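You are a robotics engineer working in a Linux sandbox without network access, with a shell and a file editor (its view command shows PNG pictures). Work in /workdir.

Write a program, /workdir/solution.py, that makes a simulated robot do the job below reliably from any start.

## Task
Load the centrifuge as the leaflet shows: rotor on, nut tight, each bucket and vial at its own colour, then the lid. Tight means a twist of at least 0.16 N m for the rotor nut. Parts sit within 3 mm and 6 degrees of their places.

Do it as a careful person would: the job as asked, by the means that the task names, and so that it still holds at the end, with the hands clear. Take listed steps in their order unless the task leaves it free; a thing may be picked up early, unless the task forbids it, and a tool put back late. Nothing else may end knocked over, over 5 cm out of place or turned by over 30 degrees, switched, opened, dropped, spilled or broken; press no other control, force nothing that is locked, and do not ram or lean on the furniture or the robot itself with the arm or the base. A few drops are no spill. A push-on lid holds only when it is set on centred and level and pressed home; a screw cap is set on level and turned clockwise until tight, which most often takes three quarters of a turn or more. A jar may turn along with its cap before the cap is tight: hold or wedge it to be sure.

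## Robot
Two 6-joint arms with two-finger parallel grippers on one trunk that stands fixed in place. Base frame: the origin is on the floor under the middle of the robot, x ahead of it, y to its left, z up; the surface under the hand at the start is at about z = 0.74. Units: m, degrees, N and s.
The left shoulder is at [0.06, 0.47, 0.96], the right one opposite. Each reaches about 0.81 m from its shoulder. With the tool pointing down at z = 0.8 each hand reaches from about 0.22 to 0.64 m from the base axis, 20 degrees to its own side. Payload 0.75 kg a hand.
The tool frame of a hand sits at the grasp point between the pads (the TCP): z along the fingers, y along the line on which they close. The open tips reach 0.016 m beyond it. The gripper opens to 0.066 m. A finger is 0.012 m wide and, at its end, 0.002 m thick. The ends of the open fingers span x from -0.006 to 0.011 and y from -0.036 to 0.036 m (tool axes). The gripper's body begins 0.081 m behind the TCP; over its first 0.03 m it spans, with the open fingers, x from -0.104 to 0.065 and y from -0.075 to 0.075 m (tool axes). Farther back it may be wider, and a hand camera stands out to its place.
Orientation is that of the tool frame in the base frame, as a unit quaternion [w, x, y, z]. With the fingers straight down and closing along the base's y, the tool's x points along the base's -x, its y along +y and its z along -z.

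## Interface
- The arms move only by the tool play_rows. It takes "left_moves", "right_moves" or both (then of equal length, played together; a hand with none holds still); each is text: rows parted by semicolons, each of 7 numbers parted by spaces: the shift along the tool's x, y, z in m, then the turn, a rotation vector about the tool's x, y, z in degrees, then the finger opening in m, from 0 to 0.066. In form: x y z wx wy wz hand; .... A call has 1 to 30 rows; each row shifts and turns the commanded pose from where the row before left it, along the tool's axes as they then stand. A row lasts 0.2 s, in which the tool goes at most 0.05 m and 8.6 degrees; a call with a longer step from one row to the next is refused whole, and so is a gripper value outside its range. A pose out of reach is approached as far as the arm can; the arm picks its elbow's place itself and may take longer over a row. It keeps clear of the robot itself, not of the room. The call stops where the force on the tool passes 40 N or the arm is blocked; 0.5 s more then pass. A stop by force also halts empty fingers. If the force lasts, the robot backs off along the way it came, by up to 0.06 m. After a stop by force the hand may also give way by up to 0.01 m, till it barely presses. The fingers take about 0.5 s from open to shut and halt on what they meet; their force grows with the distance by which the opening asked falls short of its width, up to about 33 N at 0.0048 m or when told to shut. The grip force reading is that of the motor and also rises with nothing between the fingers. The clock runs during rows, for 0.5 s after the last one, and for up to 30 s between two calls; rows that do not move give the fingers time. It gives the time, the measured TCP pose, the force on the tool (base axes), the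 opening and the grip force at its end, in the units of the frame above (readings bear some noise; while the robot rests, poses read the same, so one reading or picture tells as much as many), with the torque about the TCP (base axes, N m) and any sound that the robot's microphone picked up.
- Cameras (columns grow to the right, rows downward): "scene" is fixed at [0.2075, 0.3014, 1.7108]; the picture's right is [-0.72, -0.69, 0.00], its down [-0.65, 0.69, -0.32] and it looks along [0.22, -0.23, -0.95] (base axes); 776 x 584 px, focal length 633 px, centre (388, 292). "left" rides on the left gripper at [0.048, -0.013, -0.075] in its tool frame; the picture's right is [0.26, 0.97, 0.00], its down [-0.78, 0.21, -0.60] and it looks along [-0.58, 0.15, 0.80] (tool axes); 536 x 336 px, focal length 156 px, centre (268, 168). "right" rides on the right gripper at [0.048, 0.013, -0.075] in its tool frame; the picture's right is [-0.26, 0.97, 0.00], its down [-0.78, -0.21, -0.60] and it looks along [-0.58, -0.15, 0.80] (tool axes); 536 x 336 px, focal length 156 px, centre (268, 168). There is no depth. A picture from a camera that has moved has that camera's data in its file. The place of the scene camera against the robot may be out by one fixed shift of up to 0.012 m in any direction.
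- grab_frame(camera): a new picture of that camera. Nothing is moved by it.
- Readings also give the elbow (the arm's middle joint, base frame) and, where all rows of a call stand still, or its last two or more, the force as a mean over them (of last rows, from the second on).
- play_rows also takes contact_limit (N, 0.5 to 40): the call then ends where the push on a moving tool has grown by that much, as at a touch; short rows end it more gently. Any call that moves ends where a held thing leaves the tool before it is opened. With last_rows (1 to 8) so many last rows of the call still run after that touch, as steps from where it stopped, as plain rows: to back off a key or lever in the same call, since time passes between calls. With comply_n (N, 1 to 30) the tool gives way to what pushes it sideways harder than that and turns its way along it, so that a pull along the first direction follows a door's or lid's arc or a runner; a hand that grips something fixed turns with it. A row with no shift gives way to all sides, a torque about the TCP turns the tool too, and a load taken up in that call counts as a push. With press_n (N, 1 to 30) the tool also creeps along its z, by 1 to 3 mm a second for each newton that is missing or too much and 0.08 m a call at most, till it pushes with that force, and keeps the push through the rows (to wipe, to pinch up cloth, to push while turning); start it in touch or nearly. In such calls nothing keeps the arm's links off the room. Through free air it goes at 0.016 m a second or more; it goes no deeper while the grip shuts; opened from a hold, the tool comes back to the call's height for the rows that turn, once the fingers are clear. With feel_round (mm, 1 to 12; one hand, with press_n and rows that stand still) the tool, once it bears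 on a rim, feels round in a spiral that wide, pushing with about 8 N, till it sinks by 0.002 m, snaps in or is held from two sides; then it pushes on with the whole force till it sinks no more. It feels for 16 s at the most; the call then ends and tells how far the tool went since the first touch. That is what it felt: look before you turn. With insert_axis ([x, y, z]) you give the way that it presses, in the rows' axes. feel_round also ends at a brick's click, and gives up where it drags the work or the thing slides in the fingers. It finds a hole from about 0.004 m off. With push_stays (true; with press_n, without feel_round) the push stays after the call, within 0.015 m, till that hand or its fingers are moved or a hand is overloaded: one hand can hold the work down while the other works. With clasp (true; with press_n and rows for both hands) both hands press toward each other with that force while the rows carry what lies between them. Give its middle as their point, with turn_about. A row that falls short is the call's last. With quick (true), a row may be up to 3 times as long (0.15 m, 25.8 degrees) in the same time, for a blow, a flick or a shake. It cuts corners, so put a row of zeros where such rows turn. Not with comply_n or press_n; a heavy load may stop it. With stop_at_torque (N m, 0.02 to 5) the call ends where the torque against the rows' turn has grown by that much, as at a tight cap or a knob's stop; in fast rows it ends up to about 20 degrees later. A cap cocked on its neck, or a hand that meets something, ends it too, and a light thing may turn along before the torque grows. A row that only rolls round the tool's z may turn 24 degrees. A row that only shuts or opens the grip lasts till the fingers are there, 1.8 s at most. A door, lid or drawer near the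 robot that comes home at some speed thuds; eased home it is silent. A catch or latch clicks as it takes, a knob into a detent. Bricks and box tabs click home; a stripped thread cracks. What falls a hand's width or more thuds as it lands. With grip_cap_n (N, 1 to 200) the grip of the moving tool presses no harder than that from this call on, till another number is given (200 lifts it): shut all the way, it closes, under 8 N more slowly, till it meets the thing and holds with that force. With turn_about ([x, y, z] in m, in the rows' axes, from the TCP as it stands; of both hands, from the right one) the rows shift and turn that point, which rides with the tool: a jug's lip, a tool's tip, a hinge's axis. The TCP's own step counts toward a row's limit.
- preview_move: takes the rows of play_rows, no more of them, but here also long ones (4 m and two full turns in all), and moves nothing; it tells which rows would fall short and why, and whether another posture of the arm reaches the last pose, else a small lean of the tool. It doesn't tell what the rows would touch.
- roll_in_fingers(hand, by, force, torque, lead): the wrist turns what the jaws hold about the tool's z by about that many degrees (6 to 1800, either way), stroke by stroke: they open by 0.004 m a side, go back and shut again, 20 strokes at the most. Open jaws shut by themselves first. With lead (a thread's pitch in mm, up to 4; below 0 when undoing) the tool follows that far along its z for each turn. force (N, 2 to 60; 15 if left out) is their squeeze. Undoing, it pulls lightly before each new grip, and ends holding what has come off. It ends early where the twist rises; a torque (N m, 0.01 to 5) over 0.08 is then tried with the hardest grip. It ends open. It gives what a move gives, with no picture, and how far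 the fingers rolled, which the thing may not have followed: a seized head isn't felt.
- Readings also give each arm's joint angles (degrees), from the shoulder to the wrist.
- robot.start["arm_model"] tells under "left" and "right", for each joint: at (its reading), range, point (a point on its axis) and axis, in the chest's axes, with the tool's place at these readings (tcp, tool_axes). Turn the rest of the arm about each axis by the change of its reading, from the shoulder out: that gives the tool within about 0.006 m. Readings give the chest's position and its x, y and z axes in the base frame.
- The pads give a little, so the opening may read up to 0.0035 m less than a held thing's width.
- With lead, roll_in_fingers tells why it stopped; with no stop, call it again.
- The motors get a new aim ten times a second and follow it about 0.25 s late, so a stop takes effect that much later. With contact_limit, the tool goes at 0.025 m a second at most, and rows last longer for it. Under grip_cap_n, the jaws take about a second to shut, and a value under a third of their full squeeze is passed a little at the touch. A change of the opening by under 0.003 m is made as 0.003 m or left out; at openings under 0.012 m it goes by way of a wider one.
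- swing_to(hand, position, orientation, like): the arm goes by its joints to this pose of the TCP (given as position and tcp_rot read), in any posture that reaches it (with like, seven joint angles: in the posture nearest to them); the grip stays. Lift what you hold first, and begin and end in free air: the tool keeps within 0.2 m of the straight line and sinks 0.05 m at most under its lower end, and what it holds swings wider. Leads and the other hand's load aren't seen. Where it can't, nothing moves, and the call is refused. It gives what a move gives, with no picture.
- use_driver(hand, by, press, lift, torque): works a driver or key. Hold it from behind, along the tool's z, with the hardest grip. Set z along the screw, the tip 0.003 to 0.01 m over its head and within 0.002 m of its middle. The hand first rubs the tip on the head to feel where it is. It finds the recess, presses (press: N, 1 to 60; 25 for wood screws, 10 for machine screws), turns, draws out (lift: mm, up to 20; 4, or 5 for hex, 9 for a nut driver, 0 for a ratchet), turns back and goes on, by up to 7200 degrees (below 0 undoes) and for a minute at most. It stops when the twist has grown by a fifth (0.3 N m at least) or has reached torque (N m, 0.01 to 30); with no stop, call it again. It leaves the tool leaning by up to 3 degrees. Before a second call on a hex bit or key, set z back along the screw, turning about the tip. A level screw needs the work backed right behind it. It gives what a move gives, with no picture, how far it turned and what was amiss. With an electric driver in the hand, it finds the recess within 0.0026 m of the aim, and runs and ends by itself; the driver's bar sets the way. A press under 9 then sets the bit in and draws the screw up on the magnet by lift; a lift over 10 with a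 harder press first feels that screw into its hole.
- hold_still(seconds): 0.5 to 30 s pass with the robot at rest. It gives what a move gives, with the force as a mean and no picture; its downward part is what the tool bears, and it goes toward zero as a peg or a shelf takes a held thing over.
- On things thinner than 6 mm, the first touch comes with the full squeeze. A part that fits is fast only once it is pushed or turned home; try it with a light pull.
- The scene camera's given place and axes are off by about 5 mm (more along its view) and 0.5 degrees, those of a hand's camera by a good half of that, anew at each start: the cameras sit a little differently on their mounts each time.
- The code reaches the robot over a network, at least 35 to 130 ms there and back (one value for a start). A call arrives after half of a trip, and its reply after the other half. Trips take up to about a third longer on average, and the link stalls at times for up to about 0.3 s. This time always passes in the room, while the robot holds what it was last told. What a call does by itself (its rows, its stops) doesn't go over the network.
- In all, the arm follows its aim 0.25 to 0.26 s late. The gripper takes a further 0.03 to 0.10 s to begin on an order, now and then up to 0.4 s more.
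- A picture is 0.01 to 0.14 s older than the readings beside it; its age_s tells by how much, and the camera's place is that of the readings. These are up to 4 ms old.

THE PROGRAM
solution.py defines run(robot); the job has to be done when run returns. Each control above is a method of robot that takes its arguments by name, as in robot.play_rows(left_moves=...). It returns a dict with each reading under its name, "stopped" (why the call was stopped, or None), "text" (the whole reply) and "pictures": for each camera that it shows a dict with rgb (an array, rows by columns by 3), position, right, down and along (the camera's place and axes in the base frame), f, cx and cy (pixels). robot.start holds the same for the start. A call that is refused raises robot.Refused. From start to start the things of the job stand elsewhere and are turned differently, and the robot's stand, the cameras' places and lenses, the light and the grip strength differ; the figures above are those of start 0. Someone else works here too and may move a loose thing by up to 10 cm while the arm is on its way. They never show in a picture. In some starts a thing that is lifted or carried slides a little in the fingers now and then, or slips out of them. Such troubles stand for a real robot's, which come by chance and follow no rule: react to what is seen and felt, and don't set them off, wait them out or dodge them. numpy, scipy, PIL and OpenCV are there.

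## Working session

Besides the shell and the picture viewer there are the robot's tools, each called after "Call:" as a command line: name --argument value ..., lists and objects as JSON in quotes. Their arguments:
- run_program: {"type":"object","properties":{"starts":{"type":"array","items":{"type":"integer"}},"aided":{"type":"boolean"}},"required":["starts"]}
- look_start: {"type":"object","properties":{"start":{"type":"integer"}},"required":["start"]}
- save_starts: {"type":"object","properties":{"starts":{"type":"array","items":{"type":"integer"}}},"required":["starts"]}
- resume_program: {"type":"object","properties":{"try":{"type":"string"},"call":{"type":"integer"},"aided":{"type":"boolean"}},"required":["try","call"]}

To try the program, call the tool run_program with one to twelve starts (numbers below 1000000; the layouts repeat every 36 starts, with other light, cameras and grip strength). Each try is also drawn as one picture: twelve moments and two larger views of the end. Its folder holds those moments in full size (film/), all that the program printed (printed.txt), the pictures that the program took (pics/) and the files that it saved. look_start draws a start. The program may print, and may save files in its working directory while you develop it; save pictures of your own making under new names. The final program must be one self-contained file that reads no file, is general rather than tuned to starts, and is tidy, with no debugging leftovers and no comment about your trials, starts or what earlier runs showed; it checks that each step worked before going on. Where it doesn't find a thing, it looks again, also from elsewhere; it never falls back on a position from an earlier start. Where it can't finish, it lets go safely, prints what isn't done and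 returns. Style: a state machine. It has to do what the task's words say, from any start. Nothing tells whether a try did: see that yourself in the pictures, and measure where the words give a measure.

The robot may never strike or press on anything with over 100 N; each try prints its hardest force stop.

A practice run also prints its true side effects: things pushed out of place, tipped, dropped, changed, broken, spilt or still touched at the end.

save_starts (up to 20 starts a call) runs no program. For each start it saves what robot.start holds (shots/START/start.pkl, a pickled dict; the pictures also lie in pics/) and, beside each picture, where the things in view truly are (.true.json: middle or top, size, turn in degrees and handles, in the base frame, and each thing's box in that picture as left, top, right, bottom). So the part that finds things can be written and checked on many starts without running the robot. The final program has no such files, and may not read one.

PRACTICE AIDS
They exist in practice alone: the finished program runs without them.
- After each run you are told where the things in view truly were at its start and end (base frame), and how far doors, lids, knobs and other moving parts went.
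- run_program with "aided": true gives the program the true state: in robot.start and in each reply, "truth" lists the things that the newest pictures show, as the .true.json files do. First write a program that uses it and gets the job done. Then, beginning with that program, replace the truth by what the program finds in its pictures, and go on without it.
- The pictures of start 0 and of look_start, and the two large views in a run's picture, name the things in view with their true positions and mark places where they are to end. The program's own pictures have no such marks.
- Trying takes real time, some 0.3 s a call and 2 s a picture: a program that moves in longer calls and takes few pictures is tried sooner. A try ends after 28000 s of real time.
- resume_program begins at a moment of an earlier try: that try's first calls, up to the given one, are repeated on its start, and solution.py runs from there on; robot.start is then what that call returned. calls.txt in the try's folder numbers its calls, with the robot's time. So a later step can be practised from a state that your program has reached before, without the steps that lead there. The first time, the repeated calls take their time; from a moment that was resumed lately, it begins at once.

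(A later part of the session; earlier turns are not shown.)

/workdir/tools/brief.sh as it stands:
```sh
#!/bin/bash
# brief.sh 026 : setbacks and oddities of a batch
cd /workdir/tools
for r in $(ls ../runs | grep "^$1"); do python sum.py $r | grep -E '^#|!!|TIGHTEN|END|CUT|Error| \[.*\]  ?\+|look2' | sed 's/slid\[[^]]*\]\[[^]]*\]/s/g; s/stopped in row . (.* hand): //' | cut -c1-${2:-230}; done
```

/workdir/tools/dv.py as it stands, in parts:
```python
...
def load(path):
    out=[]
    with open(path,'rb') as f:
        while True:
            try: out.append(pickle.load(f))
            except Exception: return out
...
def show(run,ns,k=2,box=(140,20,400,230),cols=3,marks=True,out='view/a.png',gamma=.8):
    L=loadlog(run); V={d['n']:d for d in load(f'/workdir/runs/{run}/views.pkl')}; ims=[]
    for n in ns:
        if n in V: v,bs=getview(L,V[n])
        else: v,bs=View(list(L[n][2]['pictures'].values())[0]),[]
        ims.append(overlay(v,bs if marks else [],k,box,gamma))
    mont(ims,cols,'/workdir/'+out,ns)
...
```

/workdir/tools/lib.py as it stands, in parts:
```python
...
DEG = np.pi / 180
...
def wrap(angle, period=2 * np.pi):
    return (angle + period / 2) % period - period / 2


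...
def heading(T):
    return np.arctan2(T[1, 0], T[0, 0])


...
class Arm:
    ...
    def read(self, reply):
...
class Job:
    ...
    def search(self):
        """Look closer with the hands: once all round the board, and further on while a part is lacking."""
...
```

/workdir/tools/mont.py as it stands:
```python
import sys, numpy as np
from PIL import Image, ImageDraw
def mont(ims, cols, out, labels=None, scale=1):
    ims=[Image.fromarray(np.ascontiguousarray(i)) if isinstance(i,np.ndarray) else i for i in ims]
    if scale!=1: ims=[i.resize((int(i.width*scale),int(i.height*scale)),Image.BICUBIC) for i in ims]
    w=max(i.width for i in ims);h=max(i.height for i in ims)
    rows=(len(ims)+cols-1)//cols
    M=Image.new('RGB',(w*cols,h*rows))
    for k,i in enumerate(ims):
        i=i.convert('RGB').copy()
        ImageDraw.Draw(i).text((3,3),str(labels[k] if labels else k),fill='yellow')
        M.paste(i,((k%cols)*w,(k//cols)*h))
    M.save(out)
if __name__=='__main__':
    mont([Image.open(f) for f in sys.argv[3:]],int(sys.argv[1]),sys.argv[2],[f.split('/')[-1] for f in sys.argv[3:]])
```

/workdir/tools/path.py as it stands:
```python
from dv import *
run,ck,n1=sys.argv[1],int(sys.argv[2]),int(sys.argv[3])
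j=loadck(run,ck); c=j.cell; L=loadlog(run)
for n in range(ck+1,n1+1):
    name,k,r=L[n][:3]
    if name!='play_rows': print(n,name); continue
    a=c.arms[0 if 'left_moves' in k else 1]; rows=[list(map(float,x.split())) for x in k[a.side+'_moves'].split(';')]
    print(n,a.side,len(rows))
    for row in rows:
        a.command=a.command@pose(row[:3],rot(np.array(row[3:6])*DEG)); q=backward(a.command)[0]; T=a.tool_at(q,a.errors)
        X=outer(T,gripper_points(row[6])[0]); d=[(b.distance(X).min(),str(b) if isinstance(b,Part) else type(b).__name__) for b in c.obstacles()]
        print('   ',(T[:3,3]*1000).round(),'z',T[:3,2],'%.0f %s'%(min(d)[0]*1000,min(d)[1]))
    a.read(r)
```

```bash
cd /workdir; tools/brief.sh 032 2>&1 | cut -c1-220; grep -h "!!" runs/03[12]_*/trace.txt | grep -v "torque" | cut -c1-160 | sed 's/^ *[0-9]* *//' | sort | uniq -c | sort -rn | head
```

```text
# 032_start577
0 SURVEY  - [rotor nut[-96 306 12] t48 d464] + [rotor nut[-97 311 2] t89 d451]
96 TIGHTEN stop@276 stop@282
341 red bucket R0/6.0 STAGE !!345: the red bucket is not where it was
347 SURVEY  - [red bucket[-130 -242 23] t0 d400] + [red bucket[-118 -268 13] t85 d612]
559 END real 1352 of 1561 ['the red buck
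# 032_start578
0 SURVEY  - [rotor nut[-73 306 10] t90 d442] + [rotor nut[-66 311 -2] t19 d451]
14 rotor R30/3.6 !!24: the right arm was the held thing left 
27 SURVEY  - [rotor nut[-66 311 -2] t19 d400] + [rotor nut[-65 312 -2] t4 d380, rotor[ 114 -207 12] t0 d564]
111 TIGHTEN stop@329 stop@336
593 END real 1314 of 1536 ['the right ar
# 032_start580
14 rotor R38/5.2 look2 (-0.5 -0.1 17) (-0.4 -0.1 1)
40 rotor nut t49 L38/10.7 STAGE  - [rotor nut[-131 307 10] t50 d613] + [rotor nut[-131 309 1] t48 d904]
90 TIGHTEN stop@310 stop@316
607 END real 1485 of 1719 []
# 032_start581
65 TIGHTEN stop@297 stop@303
569 END real 1437 of 1613 []
# 032_start582
14 rotor R38/9.0 STAGE !!25: the right arm was the held thing left 
28 SURVEY  - [] + [rotor[ 146 -222 12] t0 d563]
118 TIGHTEN stop@254 !!262: the nut is not between the fingers
270 TIGHTEN stop@276 stop@282
559 END real 1307 of 1473 ['the right ar
# 032_start583
86 TIGHTEN stop@187 stop@198
471 END real 1178 of 1351 []
# 032_start584
38 rotor nut L30/3.8 !!52: the left arm was the held thing left th
55 SURVEY  - [] + [rotor nut[-59 287 8] t0 d572]
87 TIGHTEN stop@201 stop@208
475 END real 1168 of 1351 ['the left arm
# 032_start585
85 TIGHTEN stop@312 stop@318
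530 blue vial L23/2.8  - [lid[ 68 211 28] t0 d455] + [] (-0.4 -0.5 33) (1.5 -0.7 2)  - [] + [lid[ 67 211 28] t0 d394]
587 END real 1317 of 1520 []
# 032_start586
104 TIGHTEN stop@320 stop@326
588 END real 1458 of 1645 []
# 032_start588
63 TIGHTEN stop@185 stop@196
440 END real 1055 of 1186 []
# 032_start595
71 TIGHTEN stop@173 stop@180
312 red vial t89 L90/21.2 STAGE s !!336: the red vial did not stay where it was put
499 END real 1288 of 1513 ['the red vial
# 032_start631
0 SURVEY  - [red vial[-16 144 9] t88 d453] + [red vial[-12 142 7] t83 d416]
81 TIGHTEN stop@176 stop@182
521 END real 1362 of 1655 []
      1 !! [('stopped', 'stopped in row 7 (right hand): the held thing left the tool; the commanded pose is now the measured one'), ('stopped in row 7 (right han
      1 !! [('stopped', 'stopped in row 7 (left hand): the held thing left the tool; the commanded pose is now the measured one'), ('stopped in row 7 (left hand)
      1 !! [('stopped', 'stopped in row 5 (right hand): the held thing left the tool; the commanded pose is now the measured one'), ('stopped in row 5 (right han
      1 !! [('stopped', 'stopped in row 5 (left hand): the held thing left the tool; the commanded pose is now the measured one'), ('stopped in row 5 (left hand)
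      1 !! [('stopped', 'stopped in row 3 (left hand): the held thing left the tool; the commanded pose is now the measured one'), ('stopped in row 3 (left hand)
```

```bash
cd /workdir && awk '$1>=339 && $1<=352' runs/032_start577/trace.txt | cut -c1-200; cd tools; python path.py 032_start577 341 345 | tail -22; python -c "
from dv import *
show('032_start577',[343,345],k=3,box=(130,0,400,230),cols=2,marks=False)
"
```

```text
340   move err [-0.1  0.4 -2.3] 0.3 F [1.5 1.7 1.5] tq-0.01 op36.1
340 == check t547 red bucket[ 34. -41.  89.] t0 d984
341   look 405/587 d[ 0.   0.2 -0. ]0.2 bucket 68/84 [ 0.2  0.5 -0.3]0.1 z65.7
341 == choose t547 
341 == approach t547 red bucket[-130. -241.   23.] t0 d676
341   plan right lean 0 cost 6.0 op43 [-125.  -90.    0.] 0.0 False
343   look 131/144 d[ 0.3 -0.1  0.5]0.4
343   stock - [] + []
343 == grasp t557 
344   move err [ 1.4 -2.1  1. ] 0.4 F [0.8 0.4 3.4] tq0.04 op43.1
345   look 102/119 d[-0.2 -0.5  0.4]0.1 bucket 15/123 [-0.   1.7  0. ]0.0 z-0.0
345 SETBACK the red bucket is not where it was
345 == recover t560 
347   move err [ 0.4 -0.4  0.6] 0.4 F [ 0.4  1.6 -5.9] tq0.03 op50.1
347 == survey t563 
351   stock - ['red bucket[-130. -242.   23.] t0 d400'] + ['red bucket[-118. -268.   13.] t85 d612']
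351 == review t569 
    [-10. -95. 210.] z [ 0.26  0.27 -0.93] 81 Kit
    [ -26. -116.  209.] z [ 0.22  0.23 -0.95] 87 Kit
    [ -43. -138.  207.] z [ 0.18  0.2  -0.96] 97 Kit
    [ -63. -161.  205.] z [ 0.14  0.16 -0.98] 115 Kit
    [ -84. -186.  203.] z [ 0.1   0.12 -0.99] 139 Kit
    [-106. -211.  200.] z [ 0.06  0.08 -1.  ] 139 red bucket
    [-130. -237.  196.] z [ 0.02  0.04 -1.  ] 134 red bucket
    [-130. -237.  196.] z [ 0.02  0.04 -1.  ] 134 red bucket
    [-129. -237.  165.] z [ 0.01  0.02 -1.  ] 103 red bucket
    [-129. -237.  146.] z [ 0.01  0.02 -1.  ] 84 red bucket
    [-129. -236.  126.] z [ 0.01  0.02 -1.  ] 64 red bucket
    [-129. -236.  107.] z [ 0.01  0.02 -1.  ] 45 red bucket
    [-129. -236.  107.] z [ 0.01  0.02 -1.  ] 45 red bucket
343 grab_frame
344 right 6
    [-129. -236.  102.] z [ 0.01  0.02 -1.  ] 40 red bucket
    [-129. -236.   95.] z [ 0.01  0.02 -1.  ] 33 red bucket
    [-130. -236.   88.] z [ 0.    0.02 -1.  ] 26 red bucket
    [-131. -236.   81.] z [ 0.    0.02 -1.  ] 19 red bucket
    [-131. -236.   74.] z [ 0.    0.02 -1.  ] 12 red bucket
    [-131. -236.   74.] z [ 0.    0.02 -1.  ] 12 red bucket
345 grab_frame
```

View /workdir/view/a.png

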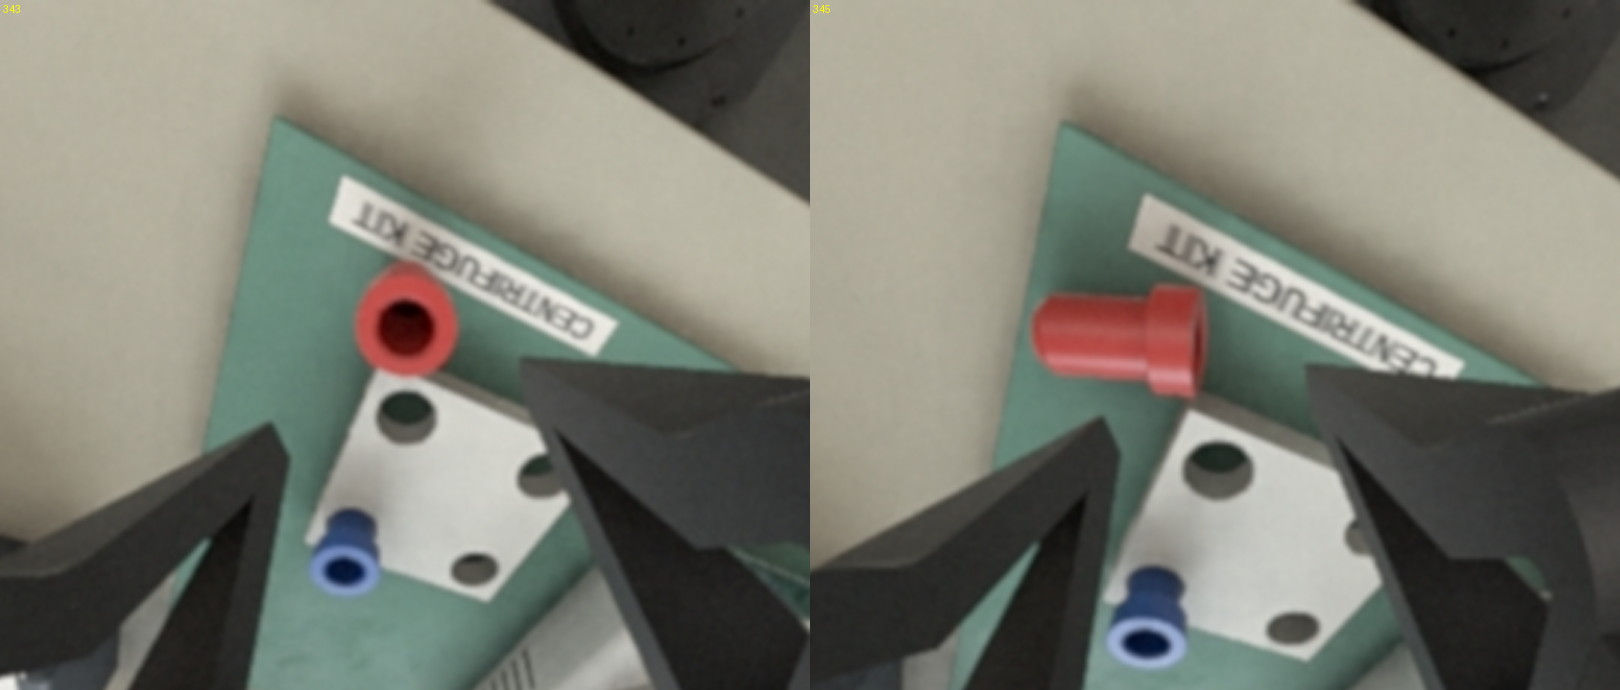

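```bash
cd /workdir && awk '$1>=244 && $1<=284' runs/032_start582/trace.txt | cut -c1-170; echo; awk '$1>=326 && $1<=350' runs/032_start595/trace.txt | cut -c1-170
```

```text
244   STAB err [-0.4 -1.2 -0.9] 1.3 F [-18.8   9.8  -0.6] tq0.15 op24.7
246   move err [ 0.6 -0.9 -0. ] 0.1 F [-10.6  11.8  -0.3] tq-0.09 op34.6
247   look 479/632 d[-0.2  0.  -0.1]0.1 rotor nut 81/92 [ 0.1 -0.  -0.2]0.0 z119.1
249   STAB err [-0.8 -1.9 -0.3] 1.3 F [-13.1   5.6  -4. ] tq0.12 op24.3
251   move err [-0.3  0.3 -0.1] 0.3 F [-10.5  12.   -0.3] tq-0.05 op34.2
252   look 482/632 d[-0.3  0.2 -0.1]0.1 rotor nut 78/92 [ 0.   0.  -0.3]0.0 z118.8
254    !! [('stopped', 'stopped in row 12 (left hand): the torque grew by the amount asked; the commanded pose is now the measured one'), ('stopped in row 12 (left hand)'
256   move err [-1.6 -6.9 17. ] 2.5 F [-10.   12.3  -0.5] tq-0.09 op34.6
257   look 500/653 d[-0.3 -0.2 -0.1]0.2 rotor nut 80/92 [ 0.2 -0.  -0.1]0.0 z118.7
258   move err [-1.3 -6.2 11.9] 1.1 F [-0.4 -2.7 11.3] tq0.18 op34.6
259   move err [-0.6 -6.9 11.9] 1.8 F [-3.4  1.3 12.8] tq-0.07 op34.2
260   move err [-0.4 -6.5 11.8] 1.5 F [-7.4  3.7 13.8] tq-0.19 op33.8
261   move err [-0.4 -6.6 11.8] 1.5 F [ 4.  -9.9 19.7] tq0.11 op34.2
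262 SETBACK the nut is not between the fingers
262 == recover t455 
264   move err [  3.9   9.8 -22.9] 2.9 F [ 0.7  0.7 -5.2] tq-0.08 op6.1
264 == survey t459 
268   stock - [] + []
268 == review t465 
270   look 514/610 d[-0.6 -0.4 -0.2]0.3
270 == search t471 
270 == choose t471 
270 == tighten t471 
272   look 574/694 d[-0.1 -0.1  0.2]0.5 rotor nut 88/99 [-0.  -0.3 -0.1]0.0 z118.2
273   move err [ 3.6  1.9 -0.9] 0.4 F [ 1.4 -2.4  4.3] tq0.03 op33.8
274   move err [ 0.4  0.9 -1.6] 0.2 F [ 14.6 -12.2  -1.9] tq0.07 op33.8
276    !! [('stopped', 'stopped in row 3 (left hand): the torque grew by the amount asked; the commanded pose is now the measured one'), ('stopped in row 3 (left hand)', 
278   move err [-3.7 -3.8  6.6] 2.1 F [-11.2  10.5  -1. ] tq-0.04 op34.2
279   look 532/668 d[-0.1  0.1 -0.2]0.2 rotor nut 88/93 [ 0.  -0.   0.2]0.0 z118.4
280   move err [-0.1  0.7 -0.5] 0.4 F [-10.3  10.3   0.1] tq0.02 op34.2
282    !! [('stopped', 'stopped in row 3 (left hand): the torque grew by the amount asked; the commanded pose is now the measured one'), ('stopped in row 3 (left hand)', 
284   move err [-0.4  1.2  0.6] 0.2 F [ 0.3 -1.2 -6. ] tq-0.04 op34.2
284 == survey t488 

327   look 25/25 d[-0.3 -0.   0.6]0.4
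327     held 65/108 78/103[0. 0. 0.][0. 0. 0.] SLID[-0.9  1.   4.4][ 0.  -3.7  0.8] off[ 1.  -2.5 30.8]t3.5
328   move err [ 1.5  1.2 -1.3] 0.2 F [-7.9  7.2  4.6] tq-0.14 op16.5
329   look 12/12 d[-0.1  0.  -0. ]0.0
329     held 84/102 80/97[ 0. -0.  0.][ 0.  -0.  -0.1] off[ 1.2  1.3 10.7]t0.2
330   STAB err [2.9 0.1 4.2] 0.5 F [-5.6  5.7  7. ] tq-0.08 op16.5
331   look 6/6 d[ 0.1 -0.1 -0.1]0.0
331     held 26/28 28/29[0.  0.1 0. ][-0. -0.  0.] off[ 3.5 -0.5  2.1]t0.5
332   STAB err [ 3.6 -0.8  6.5] 0.9 F [-5.8  5.3  8.6] tq0.06 op16.5
333   look 5/5 d[-0.1  0.2  0.1]0.0
333     held 27/29 28/31[0.  0.1 0. ][-0. -0.  0.] off[ 3.8 -1.3  1.7]t0.6
333 == release t592 
335   move err [ 0.5 -0.4 -0.4] 0.7 F [11.4 -6.7 -6.6] tq-0.17 op24.4
335 == check t596 red vial[-64.  77.  85.] t0 d1028
336   look 22/24 d[-0.6 -0.9 -0.5]0.6 vial 16/41 [0.5 1.5 0. ]0.0 z55.0
336 SETBACK the red vial did not stay where it was put
336 == recover t596 
338   move err [-0.7  0.4  1.1] 0.4 F [ 9.5 -5.4 -5.4] tq-0.16 op31.5
338 == survey t600 
343   stock - [] + []
343 == review t609 
346   look 533/558 d[ 0.6 -0.3  1. ]0.3
346 == search t619 
346 == choose t619 
346 == approach t619 red vial[-62.  78.  85.] t0 d564
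346   plan right lean 15 cost 0.3 op32 [35.3 40.5 69. ] 0.003 True
348   look 385/511 d[-1.  -0.1 -1. ]0.4
348   stock - [] + []
348 == grasp t626 
349   move err [ 0.5 -0.7 -1.2] 0.6 F [-0.2  0.4  3.5] tq0.01 op31.7
350   look 304/405 d[-0.2  0.2  0.2]0.1 vial 55/57 [0.  0.1 0. ]0.0 z55.0
```

```bash
cd /workdir/tools; cat > e4.py <<'E'
from dv import *
import glob,re,os
for run in sorted(glob.glob('/workdir/runs/03[12]_*')):
    V=load(run+'/views.pkl'); tr=open(run+'/trace.txt').read()
    nt=int(re.search(r'(\d+) == tighten',tr)[1])
    H=[(d['n'],wrap(heading(b[2]),np.pi)/DEG) for d in V for b in d['blockers'] if b[0]=='Rotor' and b[2][2,3]>.09 and b[2][2,3]<.096]
    print(os.path.basename(run),'before %.1f'%[h for n,h in H if n<=nt][-1],'end %.1f'%H[-1][1],end=' | ')
E
python e4.py; ls ../shots | head -3; python - <<'E'
import json,glob
f=sorted(glob.glob('/workdir/shots/0/pics/*scene*.true.json'))[0]
d=json.load(open(f))
print(type(d), d.keys() if isinstance(d,dict) else '')
for t in (d if isinstance(d,list) else d.get('things',[]))[:3]: print(t)
E
```

```text
031_start465 before -0.1 end 0.6 | 031_start487 before -0.1 end -0.5 | 031_start504 before 0.1 end 2.2 | 031_start507 before 0.0 end -1.5 | 031_start515 before -0.2 end 0.1 | 031_start523 before 0.1 end -1.4 | 031_start537 before -0.2 end -0.1 | 031_start540 before 0.1 end 0.5 | 031_start543 before 0.2 end -0.6 | 031_start551 before 0.2 end 0.2 | 031_start559 before -0.2 end -3.3 | 031_start573 before 0.1 end -1.7 | 032_start577 before -0.6 end -0.4 | 032_start578 before 0.1 end 2.5 | 032_start580 before -0.3 end -3.0 | 032_start581 before -0.1 end 0.1 | 032_start582 before 0.4 end -0.3 | 032_start583 before 0.3 end -0.2 | 032_start584 before -0.1 end 2.0 | 032_start585 before -0.0 end 0.5 | 032_start586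 before 0.0 end -3.3 | 032_start588 before 0.1 end -0.0 | 032_start595 before -0.1 end -2.8 | 032_start631 before -0.1 end -1.4 | 0
1
10
<class 'dict'> dict_keys(['time_s', 'things'])
{'name': 'white centrifuge', 'centre': [0.484, 0.048, 0.814], 'size': [0.2, 0.225, 0.128], 'yaw': -91.0, 'tilt': 0, 'foot_top_z': [0.75, 0.878], 'box': [274, 166, 463, 348]}
{'name': 'rotor', 'centre': [0.553, -0.174, 0.762], 'size': [0.118, 0.118, 0.024], 'yaw': -74.0, 'tilt': 0, 'foot_top_z': [0.75, 0.774], 'box': [397, 118, 465, 180]}
{'name': 'red bucket', 'centre': [0.43, -0.111, 0.773], 'size': [0.029, 0.029, 0.046], 'yaw': 89.0, 'tilt': 0, 'foot_top_z': [0.75, 0.796], 'box': [453, 198, 472, 221]}
```

```bash
cd /workdir/tools; cat > e4.py <<'E'
from dv import *
import glob,re,os
for run in ['031_start559','032_start586','032_start578','032_start580','031_start504','032_start595','031_start523']:
    run='/workdir/runs/'+run
    V=load(run+'/views.pkl'); tr=open(run+'/trace.txt').read()
    H=[(d['n'],round(float(wrap(heading(b[2]),np.pi)/DEG),1)) for d in V for b in d['blockers'] if b[0]=='Rotor' and b[2][2,3]>.09 and b[2][2,3]<.096]
    print(os.path.basename(run),re.findall(r'(\d+) == tighten',tr),[h for i,h in enumerate(H) if i==0 or abs(h[1]-H[i-1][1])>.25])
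E
python e4.py
```

```text
031_start559 ['87'] [(35, -0.2), (253, -0.6), (275, -3.2)]
032_start586 ['104'] [(45, 0.0), (346, 0.4), (395, -1.3), (421, -1.6), (445, -3.2)]
032_start578 ['111'] [(54, 0.0), (356, 1.5), (400, 2.2), (425, 2.9), (449, 2.5)]
032_start580 ['90'] [(37, 0.1), (40, -0.3), (337, 1.1), (363, -0.4), (413, -2.9)]
031_start504 ['84'] [(56, -0.0), (237, -0.6), (285, -0.2), (310, 2.1)]
032_start595 ['71'] [(43, 0.0), (249, -0.4), (274, -2.8)]
031_start523 ['89'] [(53, 0.1), (238, -0.7), (262, -1.3)]
```

```bash
cd /workdir; ls runs/032_start586/film; python -c "
from PIL import Image
im=Image.open('runs/032_start586/film.png'); print(im.size)"
```

```text
00_0s.png
01_38s.png
02_85s.png
03_113s.png
04_165s.png
05_230s.png
06_324s.png
07_450s.png
08_611s.png
09_723s.png
10_845s.png
11_943s.png
(1280, 1000)
```

View /workdir/runs/032_start586/film.png

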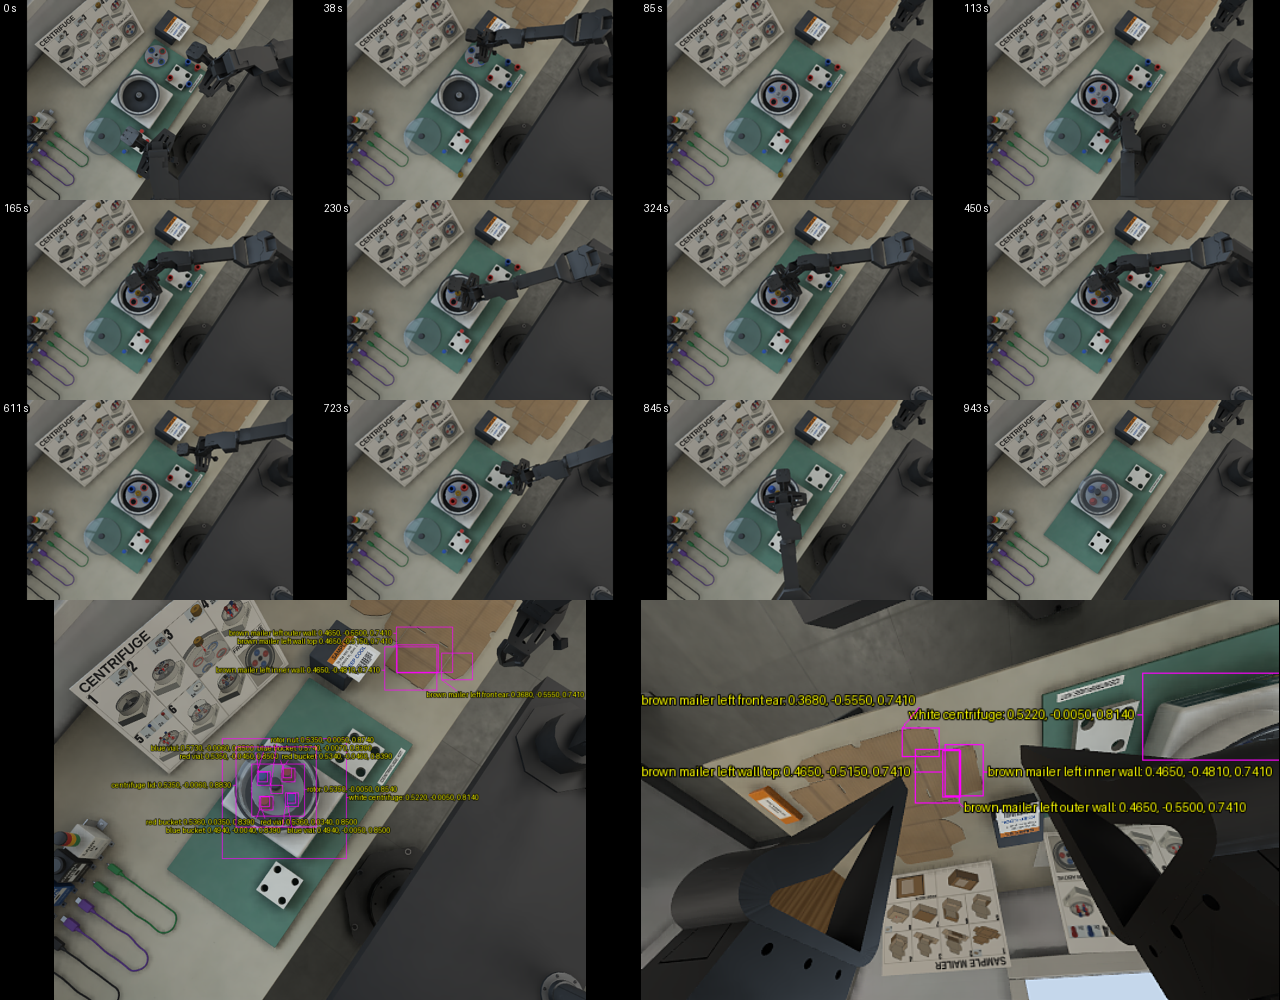

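```bash
cd /workdir; f(){ echo "## $1"; awk -v a=$2 -v b=$3 '$1>=a && $1<=b' runs/$1/trace.txt | grep -v "move err\|stock\|choose\|grasp" | cut -c1-150 | sed 's/held.*off/held off/'; }; f 031_start559 253 276; f 032_start595 249 275;  f 032_start586 421 446
```

```text
## 031_start559
253   look 220/224 d[-0.1 -0.1 -0. ]0.1 rotor 144/159 [-0.1 -0.2  0. ]0.4 z94.3
253     held off[-1.1  0.1 49.4]t0.6
256   look 344/351 d[-0.1  0.1 -0. ]0.1
256     held off[ 0.5 -0.3 40.2]t0.5
257   STAB err [-0.7  0.  -0.1] 0.2 F [-0.3  0.8  3.3] tq0.02 op27.6
258   look 315/341 d[ 0.4  0.  -0.1]0.1
258     held off[-2.1 10.3 26.5]t12.8
259   STAB err [-2.5  5.2  1. ] 1.1 F [-9.6 -9.9  2.2] tq0.05 op27.6
260   look 268/353 d[ 0.5 -0.4 -0.2]0.3
260     held off[-1.9  5.4  5.7]t0.6
260 == release t482 
262 == check t486 red bucket[ 34. -41.  89.] t0 d711
263   look 352/466 d[-0.1 -0.   0.3]0.2 bucket 67/84 [-0.6  0.1  2.4]0.3 z68.4
263 == approach t486 blue bucket[-134. -166.   23.] t0 d604
263   plan right lean 7 cost 0.1 op43 [-5.4 -0.5 66. ] 0.005 True
265   look 167/193 d[-0.5 -0.6  0.6]0.2
267   look 130/174 d[-0.4  0.3 -0.4]0.1 bucket 109/132 [-0.4 -0.4  0. ]0.0 z-0.0
269   look 105/157 d[-0.3 -0.2 -0.2]0.1 bucket 108/141 [-0.2 -0.1  0. ]0.0 z-0.0
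271   look 92/136 d[ 0.   0.  -0.3]0.1 bucket 92/133 [ 0.3 -0.7  0. ]0.0 z-0.0
273   look 129/143 d[0.5 0.2 0.7]0.2
273     held 97/133 103/132[-0.1  0.4 -0.2][-0.3 -0.1  0. ]
273 == insert t500 
275   look 379/394 d[-0.5 -0.2 -0.9]0.3 rotor 186/226 [-0.2  0.5 -0. ]2.7 z94.3
275     held off[-2.8 -0.3 62.7]t0.7
## 032_start595
249   look 249/251 d[ 0.7 -0.7  0.2]0.2 rotor 170/192 [ 0.  -0.3  0. ]0.3 z93.2
249     held off[-4.6  4.7 62.1]t0.8
251   look 208/208 d[ 0.1  0.4 -0.1]0.1 rotor 139/159 [ 0.  -0.1  0. ]0.1 z93.2
251     held off[-0.8  1.5 48.4]t0.3
254   look 340/354 d[-0.1 -0.4  0.1]0.1
254     held off[-0.3 -1.7 39.2]t0.4
255   STAB err [-0.5 -0.1 -2.2] 0.4 F [-1.1 -2.7  2.4] tq-0.02 op27.5
256   look 297/332 d[-0.   0.3  0.1]0.1
256     held off[-0.6 -0.5 25.8]t0.8
257   STAB err [-1.4 -0.2 -3.8] 0.5 F [1.8 2.2 3.4] tq-0.02 op27.5
258   look 226/278 d[ 0.1  0.1 -0. ]0.0
258     held off[-1.5 -0.4  1.3]t0.5
258 == release t471 
260 == check t475 red bucket[ 35. -40.  89.] t0 d662
261   look 319/392 d[-0.3 -0.   0.3]0.0 bucket 74/80 [-1.2 -0.  -0. ]0.4 z66.0
261 == approach t475 blue bucket[-135. -165.   23.] t0 d723
261   plan right lean 7 cost 0.1 op43 [-5.   0.3 66. ] 0.005 True
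263   look 180/202 d[-0.5 -0.8  0.6]0.4
265   look 137/176 d[-0.6  0.1 -0.2]0.1 bucket 115/129 [-0.4 -0.2  0. ]0.0 z-0.0
267   look 114/162 d[-0.5  0.1 -0.4]0.1 bucket 113/139 [-0.2  0.   0. ]0.0 z-0.0
270   look 95/137 d[ 0.3  0.1 -0.1]0.0 bucket 102/131 [-0.2 -0.1  0. ]0.0 z-0.0
272   look 136/149 d[ 0.  -0.1  1. ]0.2
272     held 96/129 96/129[ 0.   0.1 -0.1][-0.   0.1  0. ]
272 == insert t490 
274   look 367/377 d[-0.1  0.4 -0.9]0.4 rotor 194/207 [-0.2 -0.   0. ]2.2 z93.2
274     held off[-5.5  0.5 60.7]t0.9
## 032_start586
421   look 284/303 d[-0.7  0.2  0.1]0.2 rotor 304/343 [ 0.1 -0.3 -0.1]0.3 z94.2
421     held off[-3.8  1.4 69.8]t0.7
423   look 233/282 d[ 0.1 -0.   0.1]0.1 rotor 288/319 [-0.   0.  -0.1]0.0 z94.1
423     held off[-2.3 -0.6 48. ]t0.7
426   look 514/586 d[-0.2 -0.2 -0. ]0.1
426     held off[-0.1  0.2 39.4]t0.1
427   STAB err [-0.7  0.5 -4.6] 0.3 F [-0.8  0.8  3.5] tq0.04 op27.7
428   look 360/536 d[ 0.2  0.  -0.7]0.2
428     held off[-0.4  0.7 22.8]t0.3
429   STAB err [ 0.2  0.3 -2.2] 0.2 F [1.  1.3 2.8] tq0.01 op27.7
430   look 276/440 d[-0.  -0.2  0. ]0.1
430     held off[0.2 0.3 2.7]t0.2
430 == release t713 
432 == check t717 red bucket[ 33. -40.  89.] t0 d800
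433   look 421/598 d[-0.1 -0.   0. ]0.1 bucket 70/83 [ 0.2  0.2 -1.1]0.2 z64.9
433 == approach t717 blue bucket[-121. -185.   23.] t0 d673
433   plan right lean 23 cost 1.8 op43 [-5.7  0.7 66. ] 0.005 True
435   look 192/233 d[-0.2 -1.5  0.2]0.4
437   look 166/207 d[-0.5  0.1  0.3]0.2 bucket 109/143 [-0.4  0.   0. ]0.0 z-0.0
439   look 154/181 d[-0.   0.3 -0.2]0.1 bucket 99/153 [-0.1  0.1  0. ]0.0 z-0.0
441   look 141/165 d[ 0.  -0.   0.1]0.1 bucket 105/146 [ 0.2 -0.5  0. ]0.0 z-0.0
443   look 150/199 d[-0.   0.  -0.6]0.1
443     held 119/146 118/146[-0.   0.1 -0. ][-0.1 -0.   0.1]
443 == insert t731 
445   look 310/333 d[ 0.1 -0.  -0.4]0.2 rotor 224/266 [ 0.2  0.2 -0. ]1.6 z94.1
445     held off[-3.2 -0.1 63.2]t0.8
```

```bash
cd /workdir; grep "^2[56][0-9]" runs/031_start559/trace.txt | grep held | cut -c1-150; grep -h "held.*off" runs/03[012]_*/trace.txt | awk -F't' '{x=$NF+0; if (x>5 && x<60) print}' | cut -c1-140 | head -30; cd tools; python -c "
from dv import *
show('031_start559',[256,258,260,263],k=4,box=(200,50,330,190),cols=4)
"
```

```text
251     held 75/116 74/115[ 0.2  0.1 -0. ][-0.1  0.3 -0. ] off[-2.7  3.8 64. ]t1.0
253     held 76/116 75/115[ 0.2  0.1 -0.1][-0.1  0.3 -0. ] off[-1.1  0.1 49.4]t0.6
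256     held 71/117 75/118[-0.   0.1 -0.1][-0.1 -0.  -0. ] off[ 0.5 -0.3 40.2]t0.5
258     held 63/103 63/100[0. 0. 0.][0. 0. 0.] SLID[-10.5   0.   -0.2][  0.1 -12.8   0. ] off[-2.1 10.3 26.5]t12.8
260     held 53/90 51/89[ 0.  0. -0.][ 0. -0.  0.] off[-1.9  5.4  5.7]t0.6
388     held 38/60 46/70[0. 0. 0.][0. 0. 0.] SLID[ 5.9 -0.6  0.9][0.5 6.  0.1] off[-5.   3.7 49.9]t6.1
683     held 19/34 31/34[0. 0. 0.][0. 0. 0.] SLID[ 3.3  0.2 -4.8][-0.2  6.   0.2] off[-5.7 -2.7 13.1]t5.5
359     held 39/55 42/58[0. 0. 0.][0. 0. 0.] SLID[ 7.9  0.1 -0.5][-0.1  8.1  0. ] off[-4.5 -4.1  0.7]t7.8
 62     held 42/83 64/82[0. 0. 0.][0. 0. 0.] SLID[ 1.1  0.2 -0.9][-0.   5.6  0. ] off[-0.4 -0.1  7.7]t5.6
 69     held 28/83 59/81[0. 0. 0.][0. 0. 0.] SLID[ 0.9  0.2 -1.1][-0.2  7.2  0.2] off[ 0.8  0.2 10.9]t6.3
441     held 34/53 42/60[0. 0. 0.][0. 0. 0.] SLID[ 7.6  0.2 -1.8][-0.3  7.6  0. ] off[-5.  -4.7  4.5]t7.5
463     held 34/50 42/55[0. 0. 0.][0. 0. 0.] SLID[ 6.   0.1 -1.3][-0.1  5.9  0. ] off[-4.4  3.8  4.5]t6.1
258     held 63/103 63/100[0. 0. 0.][0. 0. 0.] SLID[-10.5   0.   -0.2][  0.1 -12.8   0. ] off[-2.1 10.3 26.5]t12.8
355     held 61/96 70/103[0. 0. 0.][0. 0. 0.] SLID[ 5.6  1.2 -2. ][-1.   5.7  0.2] off[-9.   0.6 74.8]t6.3
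105     held 46/93 76/90[0. 0. 0.][0. 0. 0.] SLID[ 1.6  0.1 -1.9][ 0.3  8.3 -0.1] off[ 1.8 -1.6 12.1]t6.8
441     held 36/53 39/56[0. 0. 0.][0. 0. 0.] SLID[ 5.1 -0.  -0.9][ 0.1  5.3 -0. ] off[-3.7 -3.7  4.7]t5.4
356     held 51/95 63/101[0. 0. 0.][0. 0. 0.] SLID[ 4.3  1.  -1.3][-0.8  4.5  0.2] off[-6.7  0.3 72. ]t5.1
```

```bash
cd /workdir && wc -l src/* && cat build.py && cat tools/ed.py && cat tools/brief.sh
```

```text
  166 src/10_geometry.py
  278 src/20_vision.py
   69 src/30_kit.py
  166 src/40_parts.py
  244 src/45_search.py
  292 src/50_arm.py
  159 src/60_plan.py
  196 src/70_cell.py
  384 src/80_job.py
 1954 total
"""build.py [lib] [--ck runs/X/ck_N.pkl] [extra.py ...] : joins src/*.py into solution.py (with experiments appended) and lib.py"""
import glob,sys,base64,zlib
src=''.join(open(f).read() for f in sorted(glob.glob('/workdir/src/*.py')))
open('/workdir/tools/lib.py','w').write(src)
a=sys.argv[1:]
if a[:1]==['lib']: sys.exit()
ck=None
if '--ck' in a:
    i=a.index('--ck'); ck=base64.b64encode(zlib.compress(open(a[i+1],'rb').read())).decode(); del a[i:i+2]
if a: src+='\n\nCK=%r\n'%ck
for f in a: src+='\n\n'+open(f).read()
open('/workdir/solution.py','w').write(src)
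def sub(f,a,b):
    f='/workdir/'+f if not f.startswith('/') else f
    s=open(f).read(); assert s.count(a)==1,(f,a,s.count(a)); open(f,'w').write(s.replace(a,b))
def between(f,a,b,new):
    f='/workdir/'+f; s=open(f).read(); assert s.count(a)==1,(f,a,s.count(a)); i=s.index(a); j=s.index(b,i) if b else len(s); open(f,'w').write(s[:i]+new+s[j:])
G,V,K,P,S,A,PL,C,J=['src/%s.py'%n for n in '10_geometry 20_vision 30_kit 40_parts 45_search 50_arm 60_plan 70_cell 80_job'.split()]
#!/bin/bash
# brief.sh 026 : setbacks and oddities of a batch
cd /workdir/tools
for r in $(ls ../runs | grep "^$1"); do python sum.py $r | grep -E '^#|!!|TIGHTEN|END|CUT|Error| \[.*\]  ?\+|look2' | sed 's/slid\[[^]]*\]\[[^]]*\]/s/g; s/stopped in row . (.* hand): //' | cut -c1-${2:-230}; done
```

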